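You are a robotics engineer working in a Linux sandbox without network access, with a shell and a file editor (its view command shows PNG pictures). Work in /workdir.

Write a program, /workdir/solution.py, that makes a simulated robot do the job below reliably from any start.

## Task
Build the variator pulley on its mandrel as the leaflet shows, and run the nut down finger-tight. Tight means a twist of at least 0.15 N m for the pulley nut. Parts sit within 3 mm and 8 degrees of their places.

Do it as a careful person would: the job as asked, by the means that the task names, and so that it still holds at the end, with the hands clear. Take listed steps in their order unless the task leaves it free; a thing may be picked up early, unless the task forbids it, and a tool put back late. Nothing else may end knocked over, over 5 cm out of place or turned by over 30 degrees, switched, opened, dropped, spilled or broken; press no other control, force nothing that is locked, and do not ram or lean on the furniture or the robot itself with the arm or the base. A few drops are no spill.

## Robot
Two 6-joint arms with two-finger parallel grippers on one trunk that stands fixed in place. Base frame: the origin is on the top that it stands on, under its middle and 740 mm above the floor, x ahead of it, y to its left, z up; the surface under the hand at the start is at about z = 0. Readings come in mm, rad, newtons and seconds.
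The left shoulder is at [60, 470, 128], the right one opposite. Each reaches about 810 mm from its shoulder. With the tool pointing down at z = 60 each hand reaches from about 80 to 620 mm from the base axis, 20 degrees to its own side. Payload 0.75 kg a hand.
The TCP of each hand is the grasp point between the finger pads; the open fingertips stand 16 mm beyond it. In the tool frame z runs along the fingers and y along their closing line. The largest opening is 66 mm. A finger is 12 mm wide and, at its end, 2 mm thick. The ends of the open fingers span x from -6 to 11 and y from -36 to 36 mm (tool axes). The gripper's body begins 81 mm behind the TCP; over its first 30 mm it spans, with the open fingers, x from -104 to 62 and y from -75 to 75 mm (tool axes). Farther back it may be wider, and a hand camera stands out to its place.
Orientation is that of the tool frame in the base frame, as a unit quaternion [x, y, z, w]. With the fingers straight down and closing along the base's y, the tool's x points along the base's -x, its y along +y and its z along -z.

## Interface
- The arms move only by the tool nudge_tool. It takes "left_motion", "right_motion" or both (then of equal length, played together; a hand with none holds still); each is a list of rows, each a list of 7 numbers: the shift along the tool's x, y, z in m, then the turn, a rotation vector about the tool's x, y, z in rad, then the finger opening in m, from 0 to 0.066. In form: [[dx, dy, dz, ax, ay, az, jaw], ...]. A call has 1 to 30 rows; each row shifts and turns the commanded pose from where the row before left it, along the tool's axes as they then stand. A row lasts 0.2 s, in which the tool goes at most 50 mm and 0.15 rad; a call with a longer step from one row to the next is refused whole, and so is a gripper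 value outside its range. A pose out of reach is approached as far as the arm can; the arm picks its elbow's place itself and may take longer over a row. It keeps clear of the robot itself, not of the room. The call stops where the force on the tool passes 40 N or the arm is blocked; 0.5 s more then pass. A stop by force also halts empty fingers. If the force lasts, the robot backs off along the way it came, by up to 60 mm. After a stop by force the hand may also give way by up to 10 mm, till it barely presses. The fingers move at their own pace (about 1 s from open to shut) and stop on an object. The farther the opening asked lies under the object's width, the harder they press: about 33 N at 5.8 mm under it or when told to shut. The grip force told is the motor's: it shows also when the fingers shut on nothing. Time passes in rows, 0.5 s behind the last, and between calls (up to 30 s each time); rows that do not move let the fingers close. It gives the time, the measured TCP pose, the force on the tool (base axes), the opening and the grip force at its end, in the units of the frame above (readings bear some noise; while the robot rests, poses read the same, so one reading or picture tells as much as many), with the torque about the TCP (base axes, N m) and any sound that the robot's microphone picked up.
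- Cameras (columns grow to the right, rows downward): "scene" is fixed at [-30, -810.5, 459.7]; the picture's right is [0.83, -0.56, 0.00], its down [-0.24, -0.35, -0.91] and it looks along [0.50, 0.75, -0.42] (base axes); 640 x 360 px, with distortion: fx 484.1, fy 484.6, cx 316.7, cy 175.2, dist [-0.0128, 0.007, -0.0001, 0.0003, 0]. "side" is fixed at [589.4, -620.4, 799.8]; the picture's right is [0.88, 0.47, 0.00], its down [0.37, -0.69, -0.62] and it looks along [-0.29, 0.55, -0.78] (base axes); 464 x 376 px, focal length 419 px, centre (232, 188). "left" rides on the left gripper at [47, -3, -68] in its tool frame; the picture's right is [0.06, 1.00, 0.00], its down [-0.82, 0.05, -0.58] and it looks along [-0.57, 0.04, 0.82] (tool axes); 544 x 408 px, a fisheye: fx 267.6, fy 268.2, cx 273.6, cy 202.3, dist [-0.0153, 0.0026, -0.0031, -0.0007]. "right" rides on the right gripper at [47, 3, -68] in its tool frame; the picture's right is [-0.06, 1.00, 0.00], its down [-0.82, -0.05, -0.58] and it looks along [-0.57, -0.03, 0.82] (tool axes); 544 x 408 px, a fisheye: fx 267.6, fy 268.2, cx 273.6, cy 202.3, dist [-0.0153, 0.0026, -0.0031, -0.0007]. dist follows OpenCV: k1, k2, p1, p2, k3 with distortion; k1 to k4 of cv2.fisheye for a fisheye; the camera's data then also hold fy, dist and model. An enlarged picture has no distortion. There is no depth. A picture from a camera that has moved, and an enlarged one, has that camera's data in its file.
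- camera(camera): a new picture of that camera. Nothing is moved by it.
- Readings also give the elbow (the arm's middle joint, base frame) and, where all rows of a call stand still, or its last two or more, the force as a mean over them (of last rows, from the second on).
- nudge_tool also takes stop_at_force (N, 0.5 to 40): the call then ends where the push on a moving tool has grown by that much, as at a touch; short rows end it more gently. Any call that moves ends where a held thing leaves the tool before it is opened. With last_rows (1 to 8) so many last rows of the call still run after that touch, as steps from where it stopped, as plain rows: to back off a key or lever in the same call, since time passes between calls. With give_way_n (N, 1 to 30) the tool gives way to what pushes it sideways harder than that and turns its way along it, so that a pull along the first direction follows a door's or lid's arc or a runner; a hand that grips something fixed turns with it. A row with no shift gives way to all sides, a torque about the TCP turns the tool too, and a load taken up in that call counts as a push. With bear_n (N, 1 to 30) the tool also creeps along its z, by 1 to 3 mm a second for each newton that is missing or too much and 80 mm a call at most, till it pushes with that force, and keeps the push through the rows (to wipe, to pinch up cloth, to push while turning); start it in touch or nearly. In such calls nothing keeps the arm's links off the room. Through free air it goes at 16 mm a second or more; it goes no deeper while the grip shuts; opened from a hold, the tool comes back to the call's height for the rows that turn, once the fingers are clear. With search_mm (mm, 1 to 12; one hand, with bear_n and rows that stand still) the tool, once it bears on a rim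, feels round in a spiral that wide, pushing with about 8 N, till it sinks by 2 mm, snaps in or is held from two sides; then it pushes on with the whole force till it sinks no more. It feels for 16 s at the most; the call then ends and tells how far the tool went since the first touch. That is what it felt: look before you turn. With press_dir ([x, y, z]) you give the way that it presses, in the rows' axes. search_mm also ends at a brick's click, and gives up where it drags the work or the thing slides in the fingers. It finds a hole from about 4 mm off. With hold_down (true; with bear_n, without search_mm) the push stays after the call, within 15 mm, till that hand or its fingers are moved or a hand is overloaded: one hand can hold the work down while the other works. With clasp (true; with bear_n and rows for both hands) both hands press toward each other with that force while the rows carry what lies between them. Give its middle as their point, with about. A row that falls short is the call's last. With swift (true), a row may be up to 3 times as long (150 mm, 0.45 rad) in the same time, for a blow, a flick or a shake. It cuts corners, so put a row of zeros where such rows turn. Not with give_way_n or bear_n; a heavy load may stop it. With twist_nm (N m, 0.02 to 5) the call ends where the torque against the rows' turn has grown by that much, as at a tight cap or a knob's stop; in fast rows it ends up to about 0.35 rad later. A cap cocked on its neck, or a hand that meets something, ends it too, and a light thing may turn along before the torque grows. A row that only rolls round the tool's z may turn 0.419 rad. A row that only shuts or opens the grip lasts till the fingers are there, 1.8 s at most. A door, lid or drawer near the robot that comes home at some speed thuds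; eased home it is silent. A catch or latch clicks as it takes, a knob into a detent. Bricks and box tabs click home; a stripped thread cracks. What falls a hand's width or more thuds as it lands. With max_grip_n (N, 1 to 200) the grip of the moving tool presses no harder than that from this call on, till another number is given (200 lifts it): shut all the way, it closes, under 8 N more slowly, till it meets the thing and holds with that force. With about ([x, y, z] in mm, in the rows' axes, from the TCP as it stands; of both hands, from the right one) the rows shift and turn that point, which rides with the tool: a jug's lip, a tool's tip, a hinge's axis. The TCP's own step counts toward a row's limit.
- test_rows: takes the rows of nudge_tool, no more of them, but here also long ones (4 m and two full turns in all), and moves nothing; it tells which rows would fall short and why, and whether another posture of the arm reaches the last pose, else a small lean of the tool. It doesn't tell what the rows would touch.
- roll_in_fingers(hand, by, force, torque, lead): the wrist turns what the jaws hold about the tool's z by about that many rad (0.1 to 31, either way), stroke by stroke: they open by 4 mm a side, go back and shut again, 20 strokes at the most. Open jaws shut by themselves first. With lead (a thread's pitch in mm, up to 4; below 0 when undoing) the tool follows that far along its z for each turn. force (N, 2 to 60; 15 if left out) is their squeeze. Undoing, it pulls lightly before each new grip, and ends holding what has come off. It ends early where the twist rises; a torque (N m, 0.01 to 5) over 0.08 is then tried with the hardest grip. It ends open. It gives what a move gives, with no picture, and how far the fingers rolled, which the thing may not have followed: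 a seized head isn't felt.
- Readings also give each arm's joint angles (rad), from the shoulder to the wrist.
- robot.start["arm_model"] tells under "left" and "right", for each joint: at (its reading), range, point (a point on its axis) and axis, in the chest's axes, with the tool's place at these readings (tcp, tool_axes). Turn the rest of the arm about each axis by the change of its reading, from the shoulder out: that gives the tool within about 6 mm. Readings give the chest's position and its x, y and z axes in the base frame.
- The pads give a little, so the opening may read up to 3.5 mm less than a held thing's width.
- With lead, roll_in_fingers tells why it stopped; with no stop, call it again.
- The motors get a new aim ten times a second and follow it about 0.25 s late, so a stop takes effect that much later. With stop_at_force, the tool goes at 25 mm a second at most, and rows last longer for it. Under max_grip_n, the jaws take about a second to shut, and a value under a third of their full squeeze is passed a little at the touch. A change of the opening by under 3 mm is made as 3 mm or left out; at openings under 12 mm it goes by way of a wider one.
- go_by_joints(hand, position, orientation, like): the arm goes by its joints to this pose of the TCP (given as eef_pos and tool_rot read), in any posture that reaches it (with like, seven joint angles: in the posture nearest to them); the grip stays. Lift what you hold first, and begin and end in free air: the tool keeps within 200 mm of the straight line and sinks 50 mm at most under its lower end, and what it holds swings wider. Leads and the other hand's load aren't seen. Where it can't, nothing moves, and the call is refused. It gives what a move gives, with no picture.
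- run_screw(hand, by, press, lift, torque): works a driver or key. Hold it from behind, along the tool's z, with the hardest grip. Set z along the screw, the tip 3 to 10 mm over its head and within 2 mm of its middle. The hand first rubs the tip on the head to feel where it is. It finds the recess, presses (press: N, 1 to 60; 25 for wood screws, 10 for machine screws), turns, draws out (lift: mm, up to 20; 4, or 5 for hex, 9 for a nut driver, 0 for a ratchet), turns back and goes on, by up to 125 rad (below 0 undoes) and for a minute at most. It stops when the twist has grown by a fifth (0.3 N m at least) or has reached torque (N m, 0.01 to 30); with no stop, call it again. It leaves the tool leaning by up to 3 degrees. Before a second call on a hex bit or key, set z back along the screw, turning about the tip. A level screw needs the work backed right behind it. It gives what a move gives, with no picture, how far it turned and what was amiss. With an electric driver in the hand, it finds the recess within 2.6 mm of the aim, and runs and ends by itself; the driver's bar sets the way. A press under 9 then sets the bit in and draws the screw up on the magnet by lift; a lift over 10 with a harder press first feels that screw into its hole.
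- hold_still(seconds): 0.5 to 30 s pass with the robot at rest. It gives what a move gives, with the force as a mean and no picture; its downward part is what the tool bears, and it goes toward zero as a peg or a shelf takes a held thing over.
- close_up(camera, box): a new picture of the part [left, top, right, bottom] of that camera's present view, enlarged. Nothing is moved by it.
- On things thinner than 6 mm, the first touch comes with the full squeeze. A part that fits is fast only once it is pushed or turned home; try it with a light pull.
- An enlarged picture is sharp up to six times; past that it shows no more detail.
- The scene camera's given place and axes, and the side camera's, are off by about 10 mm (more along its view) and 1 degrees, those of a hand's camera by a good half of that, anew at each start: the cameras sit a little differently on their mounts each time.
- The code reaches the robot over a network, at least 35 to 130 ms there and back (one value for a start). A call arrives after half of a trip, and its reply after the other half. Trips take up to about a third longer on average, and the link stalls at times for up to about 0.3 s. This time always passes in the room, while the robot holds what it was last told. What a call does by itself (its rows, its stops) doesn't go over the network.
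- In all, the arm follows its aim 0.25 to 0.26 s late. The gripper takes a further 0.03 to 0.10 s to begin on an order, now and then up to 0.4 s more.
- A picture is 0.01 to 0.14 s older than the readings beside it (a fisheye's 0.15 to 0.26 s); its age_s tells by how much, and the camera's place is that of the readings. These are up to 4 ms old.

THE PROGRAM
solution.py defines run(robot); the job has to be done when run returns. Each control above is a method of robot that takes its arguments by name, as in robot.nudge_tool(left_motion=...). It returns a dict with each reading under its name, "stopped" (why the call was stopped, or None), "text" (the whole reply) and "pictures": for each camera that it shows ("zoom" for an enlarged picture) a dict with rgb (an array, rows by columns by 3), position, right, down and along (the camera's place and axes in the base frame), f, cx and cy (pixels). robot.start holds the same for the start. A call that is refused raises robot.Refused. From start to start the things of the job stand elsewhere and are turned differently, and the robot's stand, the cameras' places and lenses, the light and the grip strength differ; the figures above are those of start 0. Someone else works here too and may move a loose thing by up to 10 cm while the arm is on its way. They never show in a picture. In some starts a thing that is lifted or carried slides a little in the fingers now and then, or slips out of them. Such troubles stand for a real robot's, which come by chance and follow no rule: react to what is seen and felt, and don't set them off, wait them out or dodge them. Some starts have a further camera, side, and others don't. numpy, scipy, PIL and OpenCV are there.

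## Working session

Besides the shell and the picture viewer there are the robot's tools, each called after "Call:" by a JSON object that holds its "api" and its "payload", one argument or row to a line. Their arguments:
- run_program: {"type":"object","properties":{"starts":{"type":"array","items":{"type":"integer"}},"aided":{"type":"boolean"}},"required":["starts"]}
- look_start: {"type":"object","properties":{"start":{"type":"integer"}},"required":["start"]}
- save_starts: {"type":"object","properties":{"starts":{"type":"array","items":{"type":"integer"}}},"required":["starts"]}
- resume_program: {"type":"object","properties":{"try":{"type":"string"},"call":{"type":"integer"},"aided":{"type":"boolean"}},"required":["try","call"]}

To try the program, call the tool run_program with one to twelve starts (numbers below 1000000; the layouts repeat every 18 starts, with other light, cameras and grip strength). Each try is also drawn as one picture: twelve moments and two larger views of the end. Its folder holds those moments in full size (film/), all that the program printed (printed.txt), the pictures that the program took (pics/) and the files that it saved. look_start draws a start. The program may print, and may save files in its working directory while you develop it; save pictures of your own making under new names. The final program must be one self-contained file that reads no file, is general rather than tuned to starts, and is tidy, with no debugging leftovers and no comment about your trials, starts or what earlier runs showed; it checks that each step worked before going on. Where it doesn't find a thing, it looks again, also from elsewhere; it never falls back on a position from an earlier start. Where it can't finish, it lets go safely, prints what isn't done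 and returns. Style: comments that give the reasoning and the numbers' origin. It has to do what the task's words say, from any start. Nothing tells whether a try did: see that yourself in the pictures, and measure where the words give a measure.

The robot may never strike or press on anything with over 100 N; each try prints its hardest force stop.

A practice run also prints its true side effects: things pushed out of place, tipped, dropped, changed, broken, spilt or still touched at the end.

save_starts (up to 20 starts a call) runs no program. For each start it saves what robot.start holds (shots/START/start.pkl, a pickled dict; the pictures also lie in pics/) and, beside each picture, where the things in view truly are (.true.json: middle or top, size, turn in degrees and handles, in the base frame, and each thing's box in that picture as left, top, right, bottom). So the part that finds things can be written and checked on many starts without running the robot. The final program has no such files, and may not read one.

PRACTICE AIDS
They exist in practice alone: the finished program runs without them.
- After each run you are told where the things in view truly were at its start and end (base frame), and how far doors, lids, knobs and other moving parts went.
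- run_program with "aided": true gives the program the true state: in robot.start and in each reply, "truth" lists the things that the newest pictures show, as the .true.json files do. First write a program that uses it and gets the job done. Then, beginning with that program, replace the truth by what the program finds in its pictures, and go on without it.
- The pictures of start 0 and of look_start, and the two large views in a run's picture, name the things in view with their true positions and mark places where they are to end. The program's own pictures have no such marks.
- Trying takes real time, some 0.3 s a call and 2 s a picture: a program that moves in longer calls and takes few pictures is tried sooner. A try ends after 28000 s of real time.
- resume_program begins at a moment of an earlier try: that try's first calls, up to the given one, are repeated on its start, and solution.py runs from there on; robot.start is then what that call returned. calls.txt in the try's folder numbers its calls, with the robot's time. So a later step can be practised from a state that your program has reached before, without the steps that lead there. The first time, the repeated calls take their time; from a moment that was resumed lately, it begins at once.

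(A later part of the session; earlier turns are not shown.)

```bash
cd /workdir && cat src/n_job.py
```

```text
# --------------------------------------------------------------------------
# The job.
# --------------------------------------------------------------------------

ATTEMPTS = 24       # at one seat; setting a part down on the way, and looking for it, count as one each
MISSES = 2          # with one grip, before the part is set down to be taken anew
STROKES = 36        # at the nut, which needs about a dozen


class GivenUp(Exception):
    """Nothing is left to try."""


class Job:
    def __init__(self, robot):
        self.hands = [Hand(robot, 'left'), Hand(robot, 'right')]
        self.room = Room([hand.chain for hand in self.hands])
        for hand, other in zip(self.hands, self.hands[::-1]):
            hand.room, hand.other = self.room, other
        self.lookout, self.stack = Lookout(self.hands, self.room), None
        self.lost = None            # the kind of a part that went missing, and where
        self.misses = 0             # how often the part in the hand has failed to go in
        self.turns_left = 3         # of the whole pulley, back to how the leaflet draws it
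        self.scrapes_left = 3       # at parts that are out of reach

    def run(self):
        self.lookout.survey()
        self.stack = Stack(self.room)
        say('survey', self.hands[0].reply['t'], [(p.kind.name, p.middle) for p in self.room.parts], self.room.mandrel.pose[:3, 3], [h.chain.offsets / DEG for h in self.hands])  # DBG
        pickle.dump(dict(ground=cv2.imencode('.png', np.uint16(self.room.ground * 10))[1], things=[(p.kind.name, p.pose) for p in self.room.things()], offsets=[h.chain.offsets for h in self.hands]), open('room.pkl', 'wb'))  # DBG
        runner, attempts = NutRunner(self.hands, self.stack), collections.Counter()
        while runner.stage:
            seat = next(iter(self.stack.empty_seats()), None)
            attempts[seat] += 1
            if attempts[seat] > (ATTEMPTS if seat else STROKES):
                raise GivenUp(f'the {seat.kind.name} could not be built in' if seat
                              else 'the nut could not be tightened')
            try:
                if seat:
                    self.advance(seat)
                else:
                    runner.stage()
            except Setback as setback:
                print(f'{(seat.kind if seat else NUT).name}: {setback}')
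                say('SETBACK', setback)  # DBG
                self.recover()
        print(f'The pulley is built, and the nut is down and tight with about {runner.twist:.2f} N m.')
        say('DONE', round(runner.twist, 2), round(runner.gap, 2))  # DBG

    def advance(self, seat):
        """Do the next thing that a seat needs."""
        hand = next((hand for hand in self.hands if hand.load), None)
        if hand:
            self.deliver(hand, seat)
        elif self.lost or not self.room.loose(seat.kind):
            self.search(*self.lost or [seat.kind])
        elif seat.kind is WASHER and abs(self.stack.askew) > MOST_ASKEW and self.turns_left:
            self.turns_left -= 1
            self.turn_back()
        elif part := self.stranded():
            self.scrapes_left -= 1
            self.draw_in(part)
        else:
            self.deliver(self.take(self.choose(seat)), seat)

    def recover(self):
        """Take note of a part that has left the fingers, and lift the hands clear."""
        for hand in self.hands:
            if not hand.parked:
                hand.resynchronise()
                if hand.load and hand.set_fingers(0) < 1:
                    self.abandon(hand)
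                with contextlib.suppress(Setback):
                    hand.move(raised(hand.tool, np.clip(170 - hand.tool[2, 3], 10, 50)))

    def withdraw(self):
        """Put down what is still held, and take the hands away from the work."""
        for hand in sorted(self.hands, key=lambda hand: not hand.load):
            for attempt in range(6):
                try:
                    if hand.load and attempt < 3:
                        self.set_down(hand, self.plan(hand.load).any_stop(hand))
                    elif hand.load:
                        corners = apply(hand.hold, hand.load.kind.corners)
                        rise = self.room.heights(hand.load).overlap(hand.tool[None], corners, TIGHT)[0]
                        self.let_down(hand, raised(hand.tool, rise))
                    hand.park()
                    break
                except (Setback, hand.robot.Refused):
                    self.recover()

    def lose(self, part, place):
        self.room.parts.remove(part)
        self.lost = part.kind, place

    def abandon(self, hand):
        """Open the hand, and count its part as missing."""
        self.lose(hand.load, hand.tool[:3, 3])
        hand.set_fingers(max(hand.load.kind.widths[hand.grip], hand.read('grip_width')) + 2 * SNUG)
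        hand.load = None

    def search(self, kind, near=None):
        """Look for a missing part: first round the place where it was last, then everywhere."""
        self.lost = None
        say('search', kind.name, near)  # DBG
        if near is not None:
            if self.stack.distance(near) < 70:
                self.search_stack(kind)
            self.lookout.search_round(kind, near)
        for y in (220, 140, 320):
            if kind in self.lookout.missing() and not self.room.loose(kind):
                self.lookout.sweep(self.lookout.chart_table(y))
                self.search_stack(kind)
        if kind in self.lookout.missing() and not self.room.loose(kind):
            raise GivenUp(f'no {kind.name} was found')

    def search_stack(self, kind):
        """A part that is lost over the pulley may have fallen into a seat, or lie on top."""
        stack, sides = self.stack, []
        for slant in (10, 35):
            if kind in self.lookout.missing():
                with contextlib.suppress(Setback):
                    view = stack.look(self.lookout.visit(stack.middle, 190, slant, sides))
                    sides.append(unit(stack.middle - view.eye))
                    if not stack.adopt(view, kind):
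                        self.lookout.find_on(view, kind, stack.perches(kind))

    def plan(self, part):
        seat = self.stack.empty_seats(part.kind)[0]
        return Plan(self.hands, self.room, part, self.stack.frame @ seat.pose, seat.entry)

    def hemmed_in(self, seat):
        """A part beside the mandrel that is easier to move away now than to reach once this seat is filled."""
        for part in self.room.parts if seat.kind is FACE else ():
            if part.kind is not FACE and not part.seat and self.stack.distance(part.middle) < CROWDED:
                self.room.parts.append(Part(seat.kind, self.stack.frame @ seat.pose))
                later = self.plan(part).first_grip(True).cost
                self.room.parts.pop()
                if self.plan(part).first_grip(True).cost < later - 2 * STOP_COST:
                    return [part]
        return []

    def choose(self, seat):
        """The part to fetch for a seat, and how: straight if one can be, else by way of the table."""
        parts = self.room.loose(seat.kind)
        in_the_way = [part for part in parts if self.stack.distance(part.middle) < 56]
        plans = [self.plan(part) for part in in_the_way or self.hemmed_in(seat) or parts]
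        picks = [plan.first_grip(False) for plan in plans]
        if min(pick.cost for pick in picks) > STOP_COST:
            for plan in plans[1:]:
                plan.stops = plans[0].stops     # they differ only in the little room that each part takes
            picks += [plan.first_grip(True) for plan in plans]
        if min(pick.cost for pick in picks) > 3 * STOP_COST:
            picks += [plan.first_grip(True, skew) for plan in plans for skew in SKEWS]
        pick = min(picks, key=lambda pick: pick.cost)
        say('choose', pick.plan.kind.name, round(pick.cost, 1), pick.hand.side, pick.grip, 'skew', rotvec(pick.skew.turn) / DEG, pick.plan.part.middle, max(h.reply['t'] for h in self.hands))  # DBG
        return pick

    def stranded(self):
        """A part that no grip reaches, if there is one and the plate lies on top to be borrowed."""
        if self.scrapes_left and self.room.built(PLATE) and not self.room.built(GUIDE):
            return next((part for part in self.room.parts if not part.seat and self.plan(part).is_stranded()), None)
        return None

    def draw_in(self, part):
        """Take the ramp plate off the mandrel again, and scrape a part in with its rim. The plate goes back next."""
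        hand = min(self.hands, key=lambda hand: norm(hand.chain.shoulder - part.middle))
        plan, plate = self.plan(part), self.room.built(PLATE)[0]
        tool, _ = plan.scraping(hand, inv(PLATE.grips[SCRAPER_GRIPS[0]]))
        plate.seat = None
        self.take(self.plan(plate).grip_as(hand, SCRAPER_GRIPS))
        hand.travel(raised(tool, 2 * HOVER))
        hand.inspect_load()
        tool, way = plan.scraping(hand, hand.hold)
        self.lose(part, part.middle + 0.7 * way[-1])
        hand.move(raised(tool, HOVER))
        hand.creep(tool, 1.5)
        # At the end the rim backs off by 10 mm, so that it doesn't topple the part as it rises.
        hand.slide(tool, [*way, *way[:-6:-1]])
        hand.rise(2 * HOVER)

    def take(self, pick):
        cost, plan, hand, placement, grip, skew = pick
        if cost == np.inf:
            self.lose(plan.part, plan.part.middle)      # it may not lie as it seemed to
            raise Setback('no grip on it is within reach')
        part, kind, width = plan.part, plan.kind, plan.kind.widths[grip]
        approach = kind.grips[grip] @ skew.turn
        tool = placement @ approach
        roomy = plan.heights.hand_overlap(tool[None], width + skew.wider + kind.spare, TIGHT, skew.leeway)[0] <= SLACK
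        hand.opening = width + skew.wider + (kind.spare if roomy else SNUG)
        hand.failures.append(tool)      # until it has worked
        hand.travel(raised(tool, HOVER + kind.radius))
        view = hand.look(part.middle, kind.radius + 14)
        near = [thing for thing in self.room.things(part) if norm(thing.middle - part.middle) < thing.kind.radius + 70]
        fit = best_fits(view, kind, [turned(Z * a * DEG, part.middle) @ placement for a in (0, -8, 8)],
                        [12, 12, 3, 3, 3, 8], 12, triangles_of(near))[0]
        part.pose = kind.equivalent(fit.pose, placement)
        shift, turn = kind.mismatch(part.pose, placement)
        say('  hover', round(fit.match, 2), round(fit.support), difference(part.pose, placement) / [1, 1, 1, DEG, DEG, DEG])  # DBG
        keep('hover', view, [(kind.shape, fit.pose)])  # DBG
        say('  colour', round(view.coloured(kind, fit.pose, triangles_of(near)), 2))  # DBG
        if fit.match < 0.55 or shift > 8 or turn > 12 or not shows_colour(view, kind, fit.pose, triangles_of(near)):
            self.lose(part, apply(placement, kind.middle))
            raise Setback('it is not as it was')
        hand.close_on(part.pose @ approach, width, skew.wider)
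        hand.load, hand.hold, hand.grip, self.misses = part, inv(hand.tool) @ part.pose, grip, 0
        hand.hold[1, 3] = inv(approach)[1, 3]       # the fingers centre it between them
        try:
            hand.move(raised(hand.tool, 30))
        except Setback:     # it has slipped out, or the fingers have caught what it lies on
            self.abandon(hand)
            raise
        if not skew.wider or hand.read('grip_width') < width:
            hand.hold = skew.turn @ hand.hold       # and as a rule they turn it square, once it hangs free
        else:
            self.misses = MISSES
        hand.failures.pop()
        hand.inspect_load()
        return hand

    def deliver(self, hand, seat):
        """Take the held part to its seat, or to the table if it needs another grip or its turn hasn't come."""
        goal, final = self.plan(hand.load).destination(hand, self.misses >= MISSES or hand.load.kind is not seat.kind)
        say('deliver', hand.side, final, goal[:3, 3], 'lean %.0f' % (angle_between((goal @ inv(hand.hold))[:3, 2], -Z) / DEG))  # DBG
        hand.failures.append(goal @ inv(hand.hold))
        self.misses += 1
        if final:
            self.build_in(hand, seat, inv(self.stack.frame) @ goal)
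        else:
            part = hand.load
            self.set_down(hand, goal)
            if self.misses > 1 and not self.lost:       # it would not go in, so it may not lie as it seemed to
                self.lose(part, part.middle)
        hand.failures.pop()

    def let_go(self, hand, placement, rise):
        part, hand.load = hand.load, None
        part.pose = placement
        hand.set_fingers(hand.read('grip_width') + SNUG + 2.5)      # the pads give 1.5 mm of that
        hand.rise(rise)

    def set_down(self, hand, goal):
        hand.travel(raised(goal @ inv(hand.hold), HOVER))
        if hand.inspect_load():
            tool = goal @ inv(hand.hold)
            hand.creep(raised(tool, 3), 1.5)
            if hand.sink(tool, 4.5) > 4:
                raise Setback('something is in the way')
            self.let_go(hand, goal, HOVER)
        else:
            self.let_down(hand, goal @ inv(hand.hold))

    def let_down(self, hand, tool):
        """However a part lies in the fingers, it is safe to let go of once it touches."""
        hand.sink(tool, 15)
        self.abandon(hand)
        hand.rise(2 * HOVER)

    def look_past_load(self, hand, hover, height):
        """Find the stack from as near a pose as the held part allows."""
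        tip = apply(self.stack.frame, hexagon(9, TIP_Z))
        back, aside = unit(np.cross(Z, hover[:3, 1])), unit(hover[:3, 1] * (1, 1, 0))
        shifts = [back * b + aside * a for b in (0, -12, 12, -24, 24) for a in (0, -40, 40, -70, 70, -100, 100)]
        tools = pose(np.array(shifts)) @ hover
        free = hand.chain.allows(np.array([hand.chain.reaching(tool) for tool in tools]), 2)
        heights = self.room.heights(hand.load)
        free &= heights.hand_overlap(tools, hand.read('grip_width'), 2 * ROOMY) <= 0
        free &= heights.overlap(tools, apply(hand.hold, hand.load.kind.corners), 2 * ROOMY) <= 0
        cost = [norm(shift) - 150 * hand.would_see(hand.chain.forward(hand.chain.reaching(tool)), tip) + 300 * (not ok)
                for shift, tool, ok in zip(shifts, tools, free)]
        hand.travel(tools[np.argmin(cost)])
        self.stack.locate(self.stack.look(hand), height, apply(hand.tool @ hand.hold, hand.load.kind.shape.triangles))

    def build_in(self, hand, seat, placement):
        """Lower the held part into its seat, where it is to lie like that in the stack's frame."""
        part, stack = hand.load, self.stack
        foot = apply(placement, part.kind.corners)[:, 2].min()
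        clear = TIP_Z + 16 - foot

        def seated():
            return stack.frame @ placement @ inv(hand.hold)

        self.look_past_load(hand, raised(seated(), clear), foot + seat.entry)
        hand.move(raised(seated(), clear))
        if not hand.inspect_load():
            raise Setback('it cannot be made out in the fingers')
        tool = seated()
        hand.creep(raised(tool, seat.entry + 2), 0.5)
        left = hand.sink(tool, 3)
        for size in (2, 3, 4):      # a part that stands on an edge is rubbed about till it finds its opening
            if left > 2.2:
                # A guide is only moved toward its rib, which stops it over the notch;
                # sideways it would drag the plate round.
                outward = (stack.frame @ placement)[:3, 0]
                hand.rub(tool, [size * math.sin(a) * -outward if part.kind is GUIDE else polar(size, a)
                                for a in np.arange(1, 9) * 45 * DEG] + [np.zeros(3)])
                left = hand.sink(tool, 3)
        if left > 2.2:
            hand.move(raised(tool, clear))
            raise Setback(f'it stuck {left:.0f} mm above its seat')
        self.let_go(hand, stack.frame @ placement, max(TIP_Z + 30 - hand.tool[2, 3], 30))
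        stack.put(part, seat, placement)
        self.verify(hand, part)

    def turn_back(self):
        """The pulley spins freely, and each part that goes in nudges it round. Turn it back by the plate's hub."""
        stack, plate = self.stack, self.room.built(PLATE)[0]
        _, _, hand, placement, grip, _ = Plan(self.hands, self.room, plate, plate.pose, 0).first_grip(False)
        on_hub = inv(stack.frame) @ placement @ PLATE.grips[grip]
        hand.opening = PLATE.widths[grip] + PLATE.spare
        hand.travel(raised(stack.frame @ on_hub, 2 * HOVER))
        stack.locate(stack.look(hand), WASHER_Z)
        say('turn back', round(stack.askew / DEG, 1))  # DBG
        with hand.gripping(stack.frame @ on_hub, PLATE.widths[grip]):
            hand.move(turned(-Z * stack.askew, stack.middle) @ hand.tool)
        hand.rise(2 * HOVER)
        stack.locate(stack.look(hand), WASHER_Z)
        say('turned back', round(stack.askew / DEG, 1))  # DBG

    def verify(self, hand, part):
        """See that a part is in its seat: from where the hand is, and if that isn't clear, from two other sides."""
        sides = []
        for attempt in range(3):
            with contextlib.suppress(Setback):
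                if attempt:
                    hand = self.lookout.visit(part.middle, 170, 25, sides)
                sides.append(unit(part.middle - hand.camera[:3, 3]))
                if self.stack.confirms(self.stack.look(hand), part):
                    return
        self.lose(part, part.middle)
        raise Setback('it is not in its seat')


def run(robot):
    job = Job(robot)
    try:
        job.run()
    except (GivenUp, Setback, robot.Refused) as reason:
        left = collections.Counter(seat.kind.name for seat in (job.stack.empty_seats() if job.stack else SEATS))
        print(f'Not done: {reason}. Still to do:', *(f'{n} x {name},' for name, n in left.items()),
              'tightening the nut.')
        say('NOT DONE', reason)  # DBG
    job.withdraw()
    pickle.dump(ARMLOG, open('arm.pkl', 'wb'))  # DBG
```

```bash
cd /workdir && cat src/b_view.py && cat src/k_stack.py
```

```text
# --------------------------------------------------------------------------
# Pictures, and fitting a shape's edges to them.
# --------------------------------------------------------------------------

EDGE_FLOOR = 0.16   # colour step (root of 8-bit values, over 2 px) that stands out of the grain


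class Lens:
    """Projection of one picture, in the camera's own frame."""

    def __init__(self, picture):
        self.focal = np.array([picture['f'], picture.get('fy', picture['f'])], float)
        self.centre = np.array([picture['cx'], picture['cy']], float) - 0.5
        self.model, self.dist = picture.get('model'), picture.get('dist')
        self.size = np.array(picture['rgb'].shape[1::-1])

    def _radius(self, angle):
        """Distance from the picture's centre, in focal lengths, of a ray so far off the axis."""
        if self.model == 'fisheye':
            return angle * np.polyval([*self.dist[::-1], 1], angle ** 2)
        r = np.tan(np.minimum(angle, 1.5))
        return r * np.polyval([self.dist[1], self.dist[0], 1], r ** 2) if self.model else r

    def pixels(self, points):
        side = np.linalg.norm(points[..., :2], axis=-1, keepdims=True) + 1e-9
        radius = self._radius(np.arctan2(side, points[..., 2:]))
        return points[..., :2] / side * radius * self.focal + self.centre

    def rays(self, pixels):
        flat = (pixels - self.centre) / self.focal
        angles = np.linspace(0, 1.4, 1400)
        angle = np.interp(np.linalg.norm(flat, axis=-1, keepdims=True), self._radius(angles), angles)
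        return np.concatenate([unit(flat) * np.sin(angle), np.cos(angle)], axis=-1)

    def shows(self, pixels, margin=2):
        inside = np.all((pixels >= margin) & (pixels <= self.size - 1 - margin), axis=-1)
        if self.model == 'fisheye':  # the image circle ends 1.07 focal lengths out
            inside &= np.linalg.norm((pixels - self.centre) / self.focal, axis=-1) < 1.03
        return inside


def stated_pose(picture):
    u, _, vt = np.linalg.svd(np.column_stack([picture[k] for k in ('right', 'down', 'along')]))
    return pose(picture['position'], u @ vt)


def lookup(image, pixels):
    """Bilinear values of an image at an (n, m, 2) array of pixel places."""
    return cv2.remap(image, np.float32(pixels), None, cv2.INTER_LINEAR, borderMode=cv2.BORDER_REPLICATE)


class View:
    """A picture with its lens, the camera's pose, and the tints in which that camera shows the table."""

    def __init__(self, picture, camera, table):
        self.lens, self.camera, self.table, self.rgb = Lens(picture), camera, table, picture['rgb']
        # The square root evens out contrast between lit and shaded places.
        self.tone = cv2.GaussianBlur(np.sqrt(np.float32(self.rgb) + 4), (0, 0), 0.8)
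        self.blockers, self.maps = NOTHING, {}

    @property
    def eye(self):
        return self.camera[:3, 3]

    def pixels(self, points):
        return self.lens.pixels(apply(inv(self.camera), points))

    def rays(self, pixels):
        return self.lens.rays(np.asarray(pixels, float)) @ self.camera[:3, :3].T

    def scale(self, point):
        """Pixels per mm at a point, across the line of sight."""
        across = unit(np.cross(point - self.eye, self.camera[:3, 1]))
        return norm(self.pixels(point + across) - self.pixels(point))

    def sees(self, points, triangles, slack=0.7):
        """Which points lie in the picture with nothing in front of them."""
        seen = self.lens.shows(self.pixels(points))
        offsets = points[seen] - self.eye
        hit = first_hit(self.eye, unit(offsets), np.concatenate([triangles, self.blockers]))
        seen[seen] = hit > np.linalg.norm(offsets, axis=1) - slack
        return seen

    def burnt_out(self, pixels):
        """Which places are overexposed all round, in two colours or more."""
        around = pixels[:, None] + np.array([(0, 0), (2, 2), (2, -2), (-2, 2), (-2, -2)])
        return np.median(lookup(self.tone, around) ** 2 - 4, axis=2).min(axis=1) > 249

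    def tints(self, pixels):
        """How pale (short of green), warm and bright places are. Against the table, the light's cast drops out."""
        red, green, blue = np.moveaxis(np.log(lookup(self.tone, pixels) ** 2 + 2), -1, 0)
        return np.stack([(red + blue) / 2 - green, red - blue, green], axis=-1) - self.table

    def coloured(self, kind, placement, hiding=NOTHING):
        """The share of a part's visible surface that has the colour it should."""
        corners = self.pixels(apply(placement, kind.corners))
        grid = np.stack(np.meshgrid(*np.linspace(corners.min(axis=0), corners.max(axis=0), 24).T), axis=-1)
        rays = self.rays(grid.reshape(-1, 2))
        own = first_hit(self.eye, rays, apply(placement, kind.shape.triangles))
        seen = ((own < first_hit(self.eye, rays, np.concatenate([hiding, self.blockers])))
                & self.lens.shows(grid).ravel())
        # In the hand's shadow, brightness counts against the rest of the picture.
        shade = min(np.median(np.log(self.tone[::8, ::8, 1] ** 2 + 2)) - self.table[2], 0)
        tints = self.tints(grid).reshape(-1, 3)[seen] - Z * shade
        return np.sum(np.all((tints > kind.colour[0]) & (tints < kind.colour[1]), axis=1)) / max(len(tints), 30)

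    def edge_samples(self, shape, placement, hiding=NOTHING, most=1500):
        """The shape's visible edge points and their directions."""
        points, tangents = shape.samples(apply(inv(placement), self.eye))
        chosen = slice(None, None, math.ceil(len(points) / most))
        points, tangents = apply(placement, points[chosen]), tangents[chosen] @ placement[:3, :3].T
        seen = self.sees(points, np.concatenate([apply(placement, shape.triangles), hiding]))
        seen &= np.abs(np.sum(unit(points - self.eye) * tangents, axis=1)) < 0.985
        return points[seen], tangents[seen]

    def edge_normals(self, points, tangents):
        """Pixel places of edge points, and the unit normals of the edges there."""
        pixels = self.pixels(points)
        along = unit(self.pixels(points + 0.1 * tangents) - pixels)
        return pixels, np.stack([-along[..., 1], along[..., 0]], axis=-1)

    def find_edges(self, pixels, normals, reach, keep=3):
        """Offsets along each normal of the strongest colour steps, and their strengths."""
        step = max(0.5, reach / 24)
        count = math.ceil(reach / step) + 3
        offsets = np.arange(-count, count + 1) * step
        along = np.c_[normals[:, 1], -normals[:, 0]][:, None]
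        line = pixels[:, None] + normals[:, None] * offsets[:, None]
        profile = sum(lookup(self.tone, line + along * shift) for shift in (-3, -1.5, 0, 1.5, 3)) / 5
        lag = max(1, round(1 / step))
        slope = np.linalg.norm(profile[:, 2 * lag:] - profile[:, :-2 * lag], axis=2)
        before, here, after = slope[:, :-2], slope[:, 1:-1], slope[:, 2:]
        peaks = np.where((here > before) & (here >= after) & (here > EDGE_FLOOR), here, 0)
        place = offsets[lag + 1:-lag - 1] + step * 0.5 * (after - before) / np.maximum(2 * here - before - after, 1e-6)
        best = np.argsort(-peaks, axis=1)[:, :keep]
        return np.take_along_axis(place, best, 1), np.take_along_axis(peaks, best, 1)

    def edge_maps(self, shrink):
        """For each of eight directions, how clear an edge lies near each place of the shrunk picture."""
        if shrink not in self.maps:
            small = cv2.resize(self.tone, None, fx=1 / shrink, fy=1 / shrink, interpolation=cv2.INTER_AREA)
            gx, gy = (cv2.Sobel(small, -1, a, 1 - a) / 4 for a in (1, 0))
            maps = []
            for angle in np.arange(8) * math.pi / 8:
                c, s = math.cos(angle), math.sin(angle)
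                clear = np.linalg.norm(c * gx + s * gy, axis=2) - 1.5 * np.linalg.norm(s * gx - c * gy, axis=2)
                clear = cv2.dilate(np.maximum(clear - EDGE_FLOOR, 0), np.ones((3, 3)))
                maps.append(clear / (clear + 4 * EDGE_FLOOR))
            self.maps[shrink] = np.array(maps)
        return self.maps[shrink]

    def slide(self, shape, placement, reach, hiding=NOTHING, shrink=2):
        """Shift a shape across the view, by up to reach mm, to where its edges agree best."""
        points, tangents = self.edge_samples(shape, placement, hiding, most=240)
        if len(points) < 12:
            return 0.0, placement
        pixels, normals = self.edge_normals(points, tangents)
        middle = points.mean(axis=0)
        r = math.ceil(reach * self.scale(middle) / shrink)
        maps = np.pad(self.edge_maps(shrink), ((0, 0), (r, r + 1), (r, r + 1)))
        kinds = np.round(np.arctan2(normals[:, 1], normals[:, 0]) * 8 / math.pi).astype(int) % 8
        score = sum(maps[kind, v:v + 2 * r + 1, u:u + 2 * r + 1]
                    for kind, (u, v) in zip(kinds, np.int32((pixels + 0.5) / shrink)))
        score = cv2.GaussianBlur(score / len(points), (0, 0), 0.8)
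        shift = shrink * (np.array(np.unravel_index(score.argmax(), score.shape))[::-1] - r)
        moved = self.eye + self.rays(self.pixels(middle) + shift) * norm(middle - self.eye)
        return float(score.max()), pose(moved - middle) @ placement


def edge_weights(misfit, strength, spread):
    """How much each candidate edge counts, given how far it lies from the model's edge."""
    like = np.minimum(strength / (4 * EDGE_FLOOR), 1) * np.exp(-0.5 * (misfit / spread) ** 2)
    return like / (like.sum(axis=1, keepdims=True) + 0.15)


Fit = collections.namedtuple('Fit', 'pose match support')
# A shape in a picture, the triangles that hide it, and its pose on the body that is being fitted.
Sight = collections.namedtuple('Sight', 'view shape hiding offset', defaults=(NOTHING, np.eye(4)))


def fit_edges(sights, start, spread, frame=None, expected=None, reaches=(8, 5, 3, 2)):
    """Move a pose till the shape's edges lie on the pictures' edges.

    spread: how far the pose may be from the expected one, in mm along and degrees round
    the axes of frame (by default the base's axes through the shape's origin).
    match is the share of the visible edges that were found. support weighs the edges found
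    against those missed, so that of two poses that both match, the one that explains more wins.
    """
    expected = start if expected is None else expected
    frame = pose(start[:3, 3]) if frame is None else frame
    prior = np.diag(1 / (np.array(spread) * [1, 1, 1, DEG, DEG, DEG]) ** 2)
    current = start
    for reach in reaches:
        found = []
        for view, shape, hiding, offset in sights:
            points, tangents = view.edge_samples(shape, current @ offset, hiding)
            if len(points) >= 12:
                pixels, normals = view.edge_normals(points, tangents)
                across = unit(np.cross(tangents, points - view.eye))
                gain = np.sum((view.pixels(points + 0.1 * across) - pixels) * normals, axis=1) / 0.1
                slope = across * gain[:, None] @ frame[:3, :3]
                # Neighbouring samples share their errors: the shape is good to about 0.06 mm, an edge
                # to half a pixel, and a picture is worth some forty independent samples.
                trust = min(1, 40 / len(points)) / (0.5 ** 2 + (0.06 * gain) ** 2)
                found.append((np.c_[slope, np.cross(apply(inv(frame), points), slope)], trust, view.burnt_out(pixels),
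                              *view.find_edges(pixels, normals, reach)))
        if not found:
            return Fit(start, 0.0, 0.0)
        jacobian, trust, burnt, offsets, strengths = (np.concatenate(column) for column in zip(*found))
        so_far = difference(inv(frame) @ current @ inv(expected) @ frame, np.eye(4))
        step = np.zeros(6)
        for share in (2, 2, 3, 3, 4, 4):
            weights = edge_weights(offsets - (jacobian @ step)[:, None], strengths, max(reach / share, 0.8))
            information = jacobian.T @ (jacobian * (trust * weights.sum(axis=1))[:, None])
            step = np.linalg.solve(information + prior,
                                   jacobian.T @ (trust * np.sum(weights * offsets, axis=1)) - prior @ so_far)
        current = frame @ pose(step[:3], rot(step[3:])) @ inv(frame) @ current
    found = weights.sum(axis=1)
    counts = np.where(burnt & (found < 0.4), 0.1, 1)        # an edge can hardly show where all is white
    return Fit(current, float(counts @ found / counts.sum()), float(counts @ (found - 0.4)))


def best_fits(view, kind, guesses, spread, reach, hiding=NOTHING, keep=3, frame=None):
    """Fits from the most promising of several guesses, each up to reach mm off; the best comes first."""
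    # Shrunk to a radius of some 35 px, a shape may be 5 degrees or a twentieth of its size off.
    shrink = int(np.clip(round(kind.radius * view.scale(apply(guesses[0], kind.middle)) / 35), 2, 6))
    slid = [view.slide(kind.shape, guess, reach, hiding, shrink) + (guess,) for guess in guesses]
    fits = []
    for _, start, guess in sorted(slid, key=lambda s: -s[0])[:keep]:
        fits.append(fit_edges([Sight(view, kind.shape, hiding)], start, spread,
                              pose(apply(start, kind.middle)) if frame is None else frame, guess,
                              reaches=(4 * shrink, 3 * shrink, 2 * shrink, 4, 3, 2)))
    return sorted(fits, key=lambda fit: -fit.support)


# --------------------------------------------------------------------------
# The pulley on its mandrel.
# --------------------------------------------------------------------------

class Seat:
    """A place in the stack's frame, and how far above it a part that comes down first meets something."""

    def __init__(self, kind, placement, entry):
        self.kind, self.pose, self.entry = kind, placement, entry


PLATE_Z = SEAT_Z + BUSH_HEIGHT
WASHER_Z = PLATE_Z + PLATE_HEIGHT
TIGHT_Z = WASHER_Z + WASHER_HEIGHT      # the nut's foot when it is run down
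THREAD_Z = 98.2                         # and when it rests on the start of the thread
MOST_OFFSET = 2 * DEG                   # between notch and rib: 1.3 mm, which a guide's tapered ends can make up
DRAWN_YAW = -88.5 * DEG                 # of a rib in the leaflet, less the 1.5 degrees that the nut drags it round
MOST_ASKEW = 2.5 * DEG                  # 1.6 mm at the guides, about half of what is allowed
SEATS = ([Seat(BUSH, pose(Z * SEAT_Z), TIP_Z - SEAT_Z), Seat(FACE, pose(Z * SEAT_Z), BUSH_HEIGHT)]
         # A roller lies across its channel, at the inner end of the slope.
         + [Seat(ROLLER, turned(Z * a * DEG) @ pose((26.8, 0, SEAT_Z + 23.4), spin(X, 90 * DEG)), 9)
            for a in range(30, 360, 60)]
         + [Seat(PLATE, pose(Z * PLATE_Z), TIP_Z - PLATE_Z)]
         + [Seat(GUIDE, turned(Z * a * DEG) @ pose((37.1, 0, SEAT_Z + 25.5)), 12.5) for a in range(0, 360, 120)]
         + [Seat(WASHER, pose(Z * WASHER_Z), TIP_Z - WASHER_Z), Seat(NUT, pose(Z * THREAD_Z), TIP_Z - THREAD_Z)])


class Stack:
    """Its frame stands at the mandrel's foot, with x toward a rib of the sliding face."""

    def __init__(self, room):
        self.room = room
        self.frame = room.mandrel.pose @ turned(Z * DRAWN_YAW)

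    @property
    def askew(self):
        """How far the pulley is turned from the way the leaflet draws it."""
        return wrap(heading((inv(self.room.mandrel.pose) @ self.frame)[:, 0]) - DRAWN_YAW, 120 * DEG)

    @property
    def middle(self):
        return apply(self.frame, Z * 70)

    def distance(self, point):
        return norm((point - self.middle)[:2])

    def empty_seats(self, kind=None):
        return [seat for seat in SEATS
                if kind in (None, seat.kind) and all(part.seat is not seat for part in self.room.parts)]

    def model(self, without=None):
        """Rollers, guides and the nut have play, so they only hide things; their edges would mislead."""
        shape = Shape().add(POST, np.eye(4))
        for part in self.room.built():
            if part is not without:
                shape.add(part.kind.shape, part.in_frame, edges=part.kind not in (ROLLER, GUIDE, NUT))
        return Kind('stack', 1, shape, [Z], 3)

    def put(self, part, seat, in_frame):
        part.seat, part.in_frame, part.pose = seat, in_frame, self.frame @ in_frame

    def look(self, hand):
        return hand.look(self.middle, 62)

    def locate(self, view, height, hiding=NOTHING):
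        """Set the frame by a picture, so that it is right at that height for the hand that took it."""
        turns = (0, -5, 5, -10, 10, -20, 20) if self.room.built(FACE) else (0,)
        point, model = apply(self.frame, Z * height), self.model()
        fit = best_fits(view, model, [self.frame @ turned(Z * a * DEG) for a in turns],
                        [10, 10, 5, 0.4, 0.4, 6], 12, hiding, keep=len(turns), frame=pose(point))[0]
        say('  stack', round(fit.match, 2), round(fit.support), apply(fit.pose, Z * height) - point, difference(fit.pose, self.frame)[3:] / DEG)  # DBG
        keep('stack', view, [(model.shape, fit.pose)])  # DBG
        if fit.match < 0.5:
            raise Setback('the mandrel does not look as it should')
        self.frame = upright(apply(fit.pose, Z * height) - Z * height, heading(fit.pose[:, 0]))
        self.room.mandrel.pose[:3, 3] = self.frame[:3, 3]
        for part in self.room.built():
            part.pose = self.frame @ part.in_frame

    def inspect(self, view, part, spread, steps=(np.eye(4),)):
        """Fit a part against the rest, from where it should be or such steps off it. The pose is told in the frame."""
        dump('inspect', view, self, part)  # DBG
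        self.locate(view, part.middle[2])
        hiding = apply(self.frame, self.model(without=part).shape.triangles)
        scale = view.scale(part.middle)
        fit = max((fit_edges([Sight(view, part.kind.shape, hiding)], part.pose @ step, spread, pose(part.middle),
                             reaches=(2.5 * scale, 1.7 * scale, scale, 3, 2)) for step in steps),
                  key=lambda fit: fit.match)
        keep('seated', view, [(part.kind.shape, fit.pose), (self.model(without=part).shape, self.frame)])  # DBG
        # An empty channel or notch has much the same edges as a full one, but not its colour.
        coloured = view.coloured(part.kind, fit.pose, hiding)
        say('   colour', round(coloured, 2))  # DBG
        fit = fit._replace(match=fit.match * (coloured > LEAST_COLOUR))
        return fit._replace(pose=inv(self.frame) @ part.kind.equivalent(fit.pose, part.pose))

    def confirms(self, view, part):
        """Whether a picture shows a part in its seat.

        One picture tells little about depth. The post or a rib holds a part sideways, so
        what is off is taken to be its height; only a roller could be off sideways instead.
        """
        kind, seat = part.kind, part.seat.pose
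        fit = self.inspect(view, part, [1.5, 1.5, 0.2, 1.5, 1.5, 2] if kind is ROLLER else [0.4, 0.4, 3, 3, 3, 4])
        there = kind.equivalent(fit.pose, seat)
        shift, tilt = kind.mismatch(there, seat)[0], angle_between(there[:3, 2], seat[:3, 2])
        say('  SEATED', kind.name, round(fit.match, 2), round(fit.support), round(shift, 1), round(tilt / DEG, 1), difference(there, seat) / [1, 1, 1, DEG, DEG, DEG])  # DBG
        good = fit.match > 0.63 and fit.support > 45 and shift < 3.2 and tilt < 7 * DEG
        if good and kind in (PLATE, NUT):
            self.put(part, part.seat, upright(seat[:3, 3], heading(there[:, 0])))
        if good and kind is PLATE:
            self.check_ribs(view, part)
        return good

    def check_ribs(self, view, plate):
        """The plate counts as loose, to be put on anew, unless its notches stand over the ribs."""
        face, hiding = self.room.built(FACE)[0], np.concatenate([plate.triangles, apply(self.frame, POST.triangles)])
        fit = max((fit_edges([Sight(view, FACE.shape, hiding)], face.pose @ turned(Z * a * DEG),
                             [0.3, 0.3, 0.3, 0.1, 0.1, 2], pose(face.middle), reaches=(6, 4, 3, 2))
                   for a in range(-8, 9, 2)), key=lambda fit: fit.support)
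        self.frame = self.frame @ turned(Z * heading((inv(face.pose) @ fit.pose)[:, 0]))
        plate.in_frame = inv(self.frame) @ plate.pose
        say('  RIBS', round(fit.match, 2), round(heading(plate.in_frame[:, 0]) / DEG, 1))  # DBG
        if abs(heading(plate.in_frame[:, 0])) > MOST_OFFSET:
            plate.seat = None

    def adopt(self, view, kind):
        """Take in a missing part if a picture shows it in an empty seat."""
        for seat in self.empty_seats(kind):
            part = Part(kind, self.frame @ seat.pose)
            self.put(part, seat, seat.pose)
            self.room.parts.append(part)
            with contextlib.suppress(Setback):
                if self.confirms(view, part):
                    return True
            self.room.parts.remove(part)
        return False

    def perches(self, kind):
        """Where a part may have come to rest on the pulley: caught on the post, or lying on top."""
        ring = apply(self.frame, [polar(33, a * DEG) for a in range(30, 360, 60)])
        seat = self.empty_seats(kind)[0]
        foot = seat.pose[2, 3]
        levels = np.arange(foot, foot + seat.entry + 4, 8)
        on_post = [] if kind in (ROLLER, GUIDE) else apply(self.frame, Z * levels[:, None])
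        return [*on_post, *(ring + Z * self.room.heights().under(ring)[:, None])]
```

```bash
cd /workdir && grep -n "sliding face" -A12 runs/055_start2022/out.txt | sed -n 1,80p | cut -c1-200; ls runs/055_start2022; cat runs/055_start2022/calls.txt | sed -n 1,3p | cut -c1-200
```

```text
14:examine [386. 382.   0.] 84 [('ramp plate', 0.83, 324), ('ramp plate', 0.83, 324), ('sliding face', 0.22, -173)]
15:examine [142. 148.   0.] 140 [('sliding face', 0.8, 410), ('sliding face', 0.8, 409)]
16-examine [ 222. -160.    8.] 18 [('roller', 0.78, 121), ('roller', 0.78, 120), ('roller', 0.38, -7)]
17-examine [ 190. -160.    8.] 18 [('roller', 0.78, 118), ('roller', 0.62, 63), ('roller', 0.41, 2)]
18-examine [ 222. -114.    8.] 18 [('roller', 0.81, 118), ('roller', 0.81, 118), ('roller', 0.34, -20)]
19-examine [ 186. -114.    8.] 20 [('roller', 0.79, 115), ('roller', 0.79, 113), ('roller', 0.34, -21)]
20-examine [220. -68.   8.] 22 [('roller', 0.78, 111), ('roller', 0.78, 111), ('roller', 0.31, -28)]
21-examine [186. -68.   8.] 22 [('roller', 0.81, 121), ('roller', 0.81, 121), ('roller', 0.33, -23)]
22-examine [ 316. -194.   16.] 34 [('washer', 0.82, 147), ('washer', 0.82, 147), ('washer', 0.81, 146)]
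23-examine [320. 234.   0.] 22 [('steel bush', 0.8, 173), ('slide guide', 0.43, 9), ('slide guide', 0.42, 9)]
24-examine [ 224. -194.    0.] 26 [('slide guide', 0.78, 132), ('slide guide', 0.78, 131), ('slide guide', 0.58, 69)]
25-examine [138.  46.   0.] 28 [('nut', 0.79, 168), ('nut', 0.79, 168), ('nut', 0.5, 27)]
26-examine [ 498. -200.    0.] 22 [('slide guide', 0.78, 144), ('slide guide', 0.78, 144), ('slide guide', 0.72, 95)]
27-examine [292.  -32.   11.5] 18 []
--
29:survey 219.8 [('ramp plate', array([393.34 , 387.569,   5.777])), ('sliding face', array([141.291, 138.409,  20.218])), ('roller', array([ 218.547, -160.23 ,   17.145])), ('roller', array([ 182.485
30-choose steel bush 0.0 left 8 skew [0. 0. 0.] [318.474 232.482  17.729] 219.8
31-  hover 0.83 196 [-0.438  0.133 -0.29   0.104 -0.343  0.001]
32-    [k002]
33-  colour 1.0
34-   creep 40.8 1.83 [1.1, -0.5, 3.3]
35-   creep 20.1 1.67 [0.4, -0.6, 4.4]
36-   creep 9.3 0.39 [0.8, -0.5, 3.6]
37-   creep 3.5 0.03 [0.5, -0.2, 4.5]
38-   sink 2.5 [ 0.09  -0.142  2.459] [0.6, -1.0, 4.3]
39-   sink 0.0 [ 0.253 -0.334  0.191] [0.2, -0.6, 4.0]
40-  grip 18.5 32.8 [ 0.154 -0.018 -0.766]
41-   firm 0.79 150  moved 0.79 150
--
72:choose sliding face 0.0 left 13 skew [0. 0. 0.] [141.291 138.409  20.218] 256.3
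73-  hover 0.82 407 [-0.684  0.227 -0.727 -0.221 -0.2    0.006]
74-    [k008]
75-  colour 0.96
76-   creep 77.9 0.57 [-0.2, -0.9, 4.1]
77-   creep 37.7 0.59 [0.9, -0.5, 3.0]
78-   creep 17.7 1.50 [0.1, -0.6, 3.2]
79-   creep 7.8 0.63 [-0.5, -0.9, 3.7]
80-   creep 2.7 0.49 [0.4, -0.7, 3.2]
81-   sink 1.7 [-0.26  -1.027  2.27 ] [1.0, -0.6, 3.1]
82-   sink 0.0 [-0.536 -0.795  0.209] [1.4, -1.4, 3.9]
83-  grip 27.7 33.9 [-0.415 -0.585 -0.169]
84-   firm 0.79 260  moved 0.79 261
--
89:search sliding face [272.781 111.878 159.349]
90-  stack 0.28 -81 [ 0.294 -1.263 -7.503] [  0.045   0.273 -10.747]
91-    [k010]
92-find_on [(0.15, -253), (0.15, -247), (0.17, -243), (0.17, -231), (0.16, -220), (0.14, -252), (0.15, -243), (0.14, -231), (0.12, -272), (0.13, -230), (0.13, -265)]
93-  stack 0.3 -67 [-0.178 -0.017 -0.02 ] [ 0.124  0.168 29.744]
94-    [k011]
95-find_on [(0.12, -193), (0.22, -142), (0.23, -135), (0.22, -137), (0.22, -137), (0.22, -140), (0.21, -140), (0.18, -177), (0.13, -187), (0.19, -158), (0.18, -140)]
96:examine [ 40. 160.   0.] 124 [('sliding face', 0.15, -245), ('sliding face', 0.13, -258)]
97:examine [ 40. 160.   0.] 124 [('sliding face', 0.19, -205), ('sliding face', 0.17, -232)]
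98:examine [ 48. 172.   0.] 120 [('sliding face', 0.14, -247), ('sliding face', 0.14, -250)]
99:examine [ 188. -658.    0.] 100 [('sliding face', 0.16, -254), ('sliding face', 0.13, -286)]
100-  REACH [-1.293 -0.416  2.533 -0.735  1.359  0.075] [('right hand out of reach, approached as far as the arm can', "row 6 (row 6: the arm would meet the robot's body; short by 16.0 mm and 0.087 ra
101-  REACH [-1.301 -0.441  2.54  -0.736  1.367  0.586] [('right hand out of reach, approached as far as the arm can', "row 1 (row 1: the arm would meet the robot's body; short by 23.0 mm and 0.14 rad
102:examine [-138. -642.    0.] 140 [('sliding face', 0.19, -215), ('sliding face', 0.15, -252)]
103-  stack 0.18 -136 [  0.996   2.395 -10.626] [  0.177   0.244 -13.156]
104-    [k012]
105-find_on [(0.12, -254), (0.11, -262), (0.14, -253), (0.14, -258), (0.14, -242), (0.19, -184), (0.13, -255), (0.14, -229), (0.11, -267), (0.13, -258), (0.14, -231)]
106-  stack 0.22 -112 [ -1.954  -4.891 -20.246] [0.423 0.038 4.023]
107-    [k013]
108-find_on [(0.14, -179), (0.13, -195), (0.14, -200), (0.12, -208), (0.16, -165), (0.13, -195), (0.17, -178), (0.23, -105), (0.2, -128), (0.22, -120), (0.17, -133)]
109:examine [ 44. 178.   0.] 120 [('sliding face', 0.19, -192), ('sliding face', 0.19, -192)]
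110-  REACH [-1.246 -0.265  2.189  0.284  1.307 -1.82 ] [('right hand out of reach, approached as far as the arm can', "row 16 (row 16: the arm would meet the robot's body; short by 7.0 mm and 0.017 r
111:examine [ 192. -654.    0.] 102 [('sliding face', 0.24, -162), ('sliding face', 0.18, -200)]
112-  REACH [-1.231 -0.338  2.574 -0.719  1.292  0.203] [('right hand out of reach, approached as far as the arm can', "row 10 (row 10: the arm would meet the robot's body; short by 10.0 mm and 0.087 
113-  REACH [-1.252 -0.371  2.578 -0.724  1.302  0.694] [('right hand out of reach, approached as far as the arm can', "row 2 (row 2: the arm would meet the robot's body; short by 8.0 mm and 0.105 rad
114:examine [-102. -636.    0.] 82 [('sliding face', 0.23, -162), ('sliding face', 0.21, -189)]
115-  stack 0.19 -104 [-0.606  0.792 -6.305] [  0.002  -0.061 -16.745]
116-    [k014]
117-find_on [(0.15, -182), (0.14, -202), (0.15, -200), (0.15, -197), (0.15, -204), (0.25, -98), (0.2, -140), (0.26, -95), (0.12, -199), (0.12, -212), (0.18, -157)]
118-  stack 0.3 -63 [ 0.04   0.042 -0.792] [ -0.097   0.022 -20.896]
119-    [k015]
120-find_on [(0.16, -175), (0.13, -194), (0.12, -203), (0.12, -204), (0.15, -168), (0.17, -183), (0.16, -160), (0.21, -121), (0.21, -119), (0.18, -120), (0.21, -113)]
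121:examine [ 44. 168.   0.] 120 [('sliding face', 0.15, -242), ('sliding face', 0.15, -243)]
122:examine [ 154. -682.    0.] 68 [('sliding face', 0.17, -209), ('sliding face', 0.18, -218)]
123-  stack 0.2 -108 [ -0.976   1.229 -18.91 ] [ 0.374 -0.016 -6.036]
124-    [k016]
125-find_on [(0.12, -237), (0.11, -227), (0.13, -227), (0.16, -217), (0.14, -215), (0.22, -138), (0.24, -121), (0.17, -179), (0.12, -239), (0.15, -223), (0.17, -181)]
arm.pkl
calls.txt
d001_look.pkl
d002_look.pkl
d003_look.pkl
d004_look.pkl
d005_look.pkl
d006_look.pkl
d007_look.pkl
d008_look.pkl
d009_look.pkl
d010_look.pkl
d011_look.pkl
d012_look.pkl
d013_look.pkl
d014_look.pkl
d015_look.pkl
d016_hold.pkl
d017_hold.pkl
d018_inspect.pkl
d019_hold.pkl
d020_inspect.pkl
d021_inspect.pkl
d022_look.pkl
d023_look.pkl
d024_look.pkl
d025_look.pkl
d026_look.pkl
d027_inspect.pkl
d028_inspect.pkl
d029_look.pkl
d030_look.pkl
d031_look.pkl
d032_inspect.pkl
d033_inspect.pkl
d034_look.pkl
d035_look.pkl
d036_inspect.pkl
d037_inspect.pkl
film
film.png
k001_tray.jpg
k002_hover.jpg
k003_hold.jpg
k004_stack.jpg
k005_hold.jpg
k006_stack.jpg
k007_seated.jpg
k008_hover.jpg
k009_hold.jpg
k010_stack.jpg
k011_stack.jpg
k012_stack.jpg
k013_stack.jpg
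k014_stack.jpg
k015_stack.jpg
k016_stack.jpg
k017_stack.jpg
out.txt
pics
printed.txt
room.pkl
solution.py
1 0.8 s go_by_joints
2 1.6 s go_by_joints
3 4.8 s nudge_tool
```

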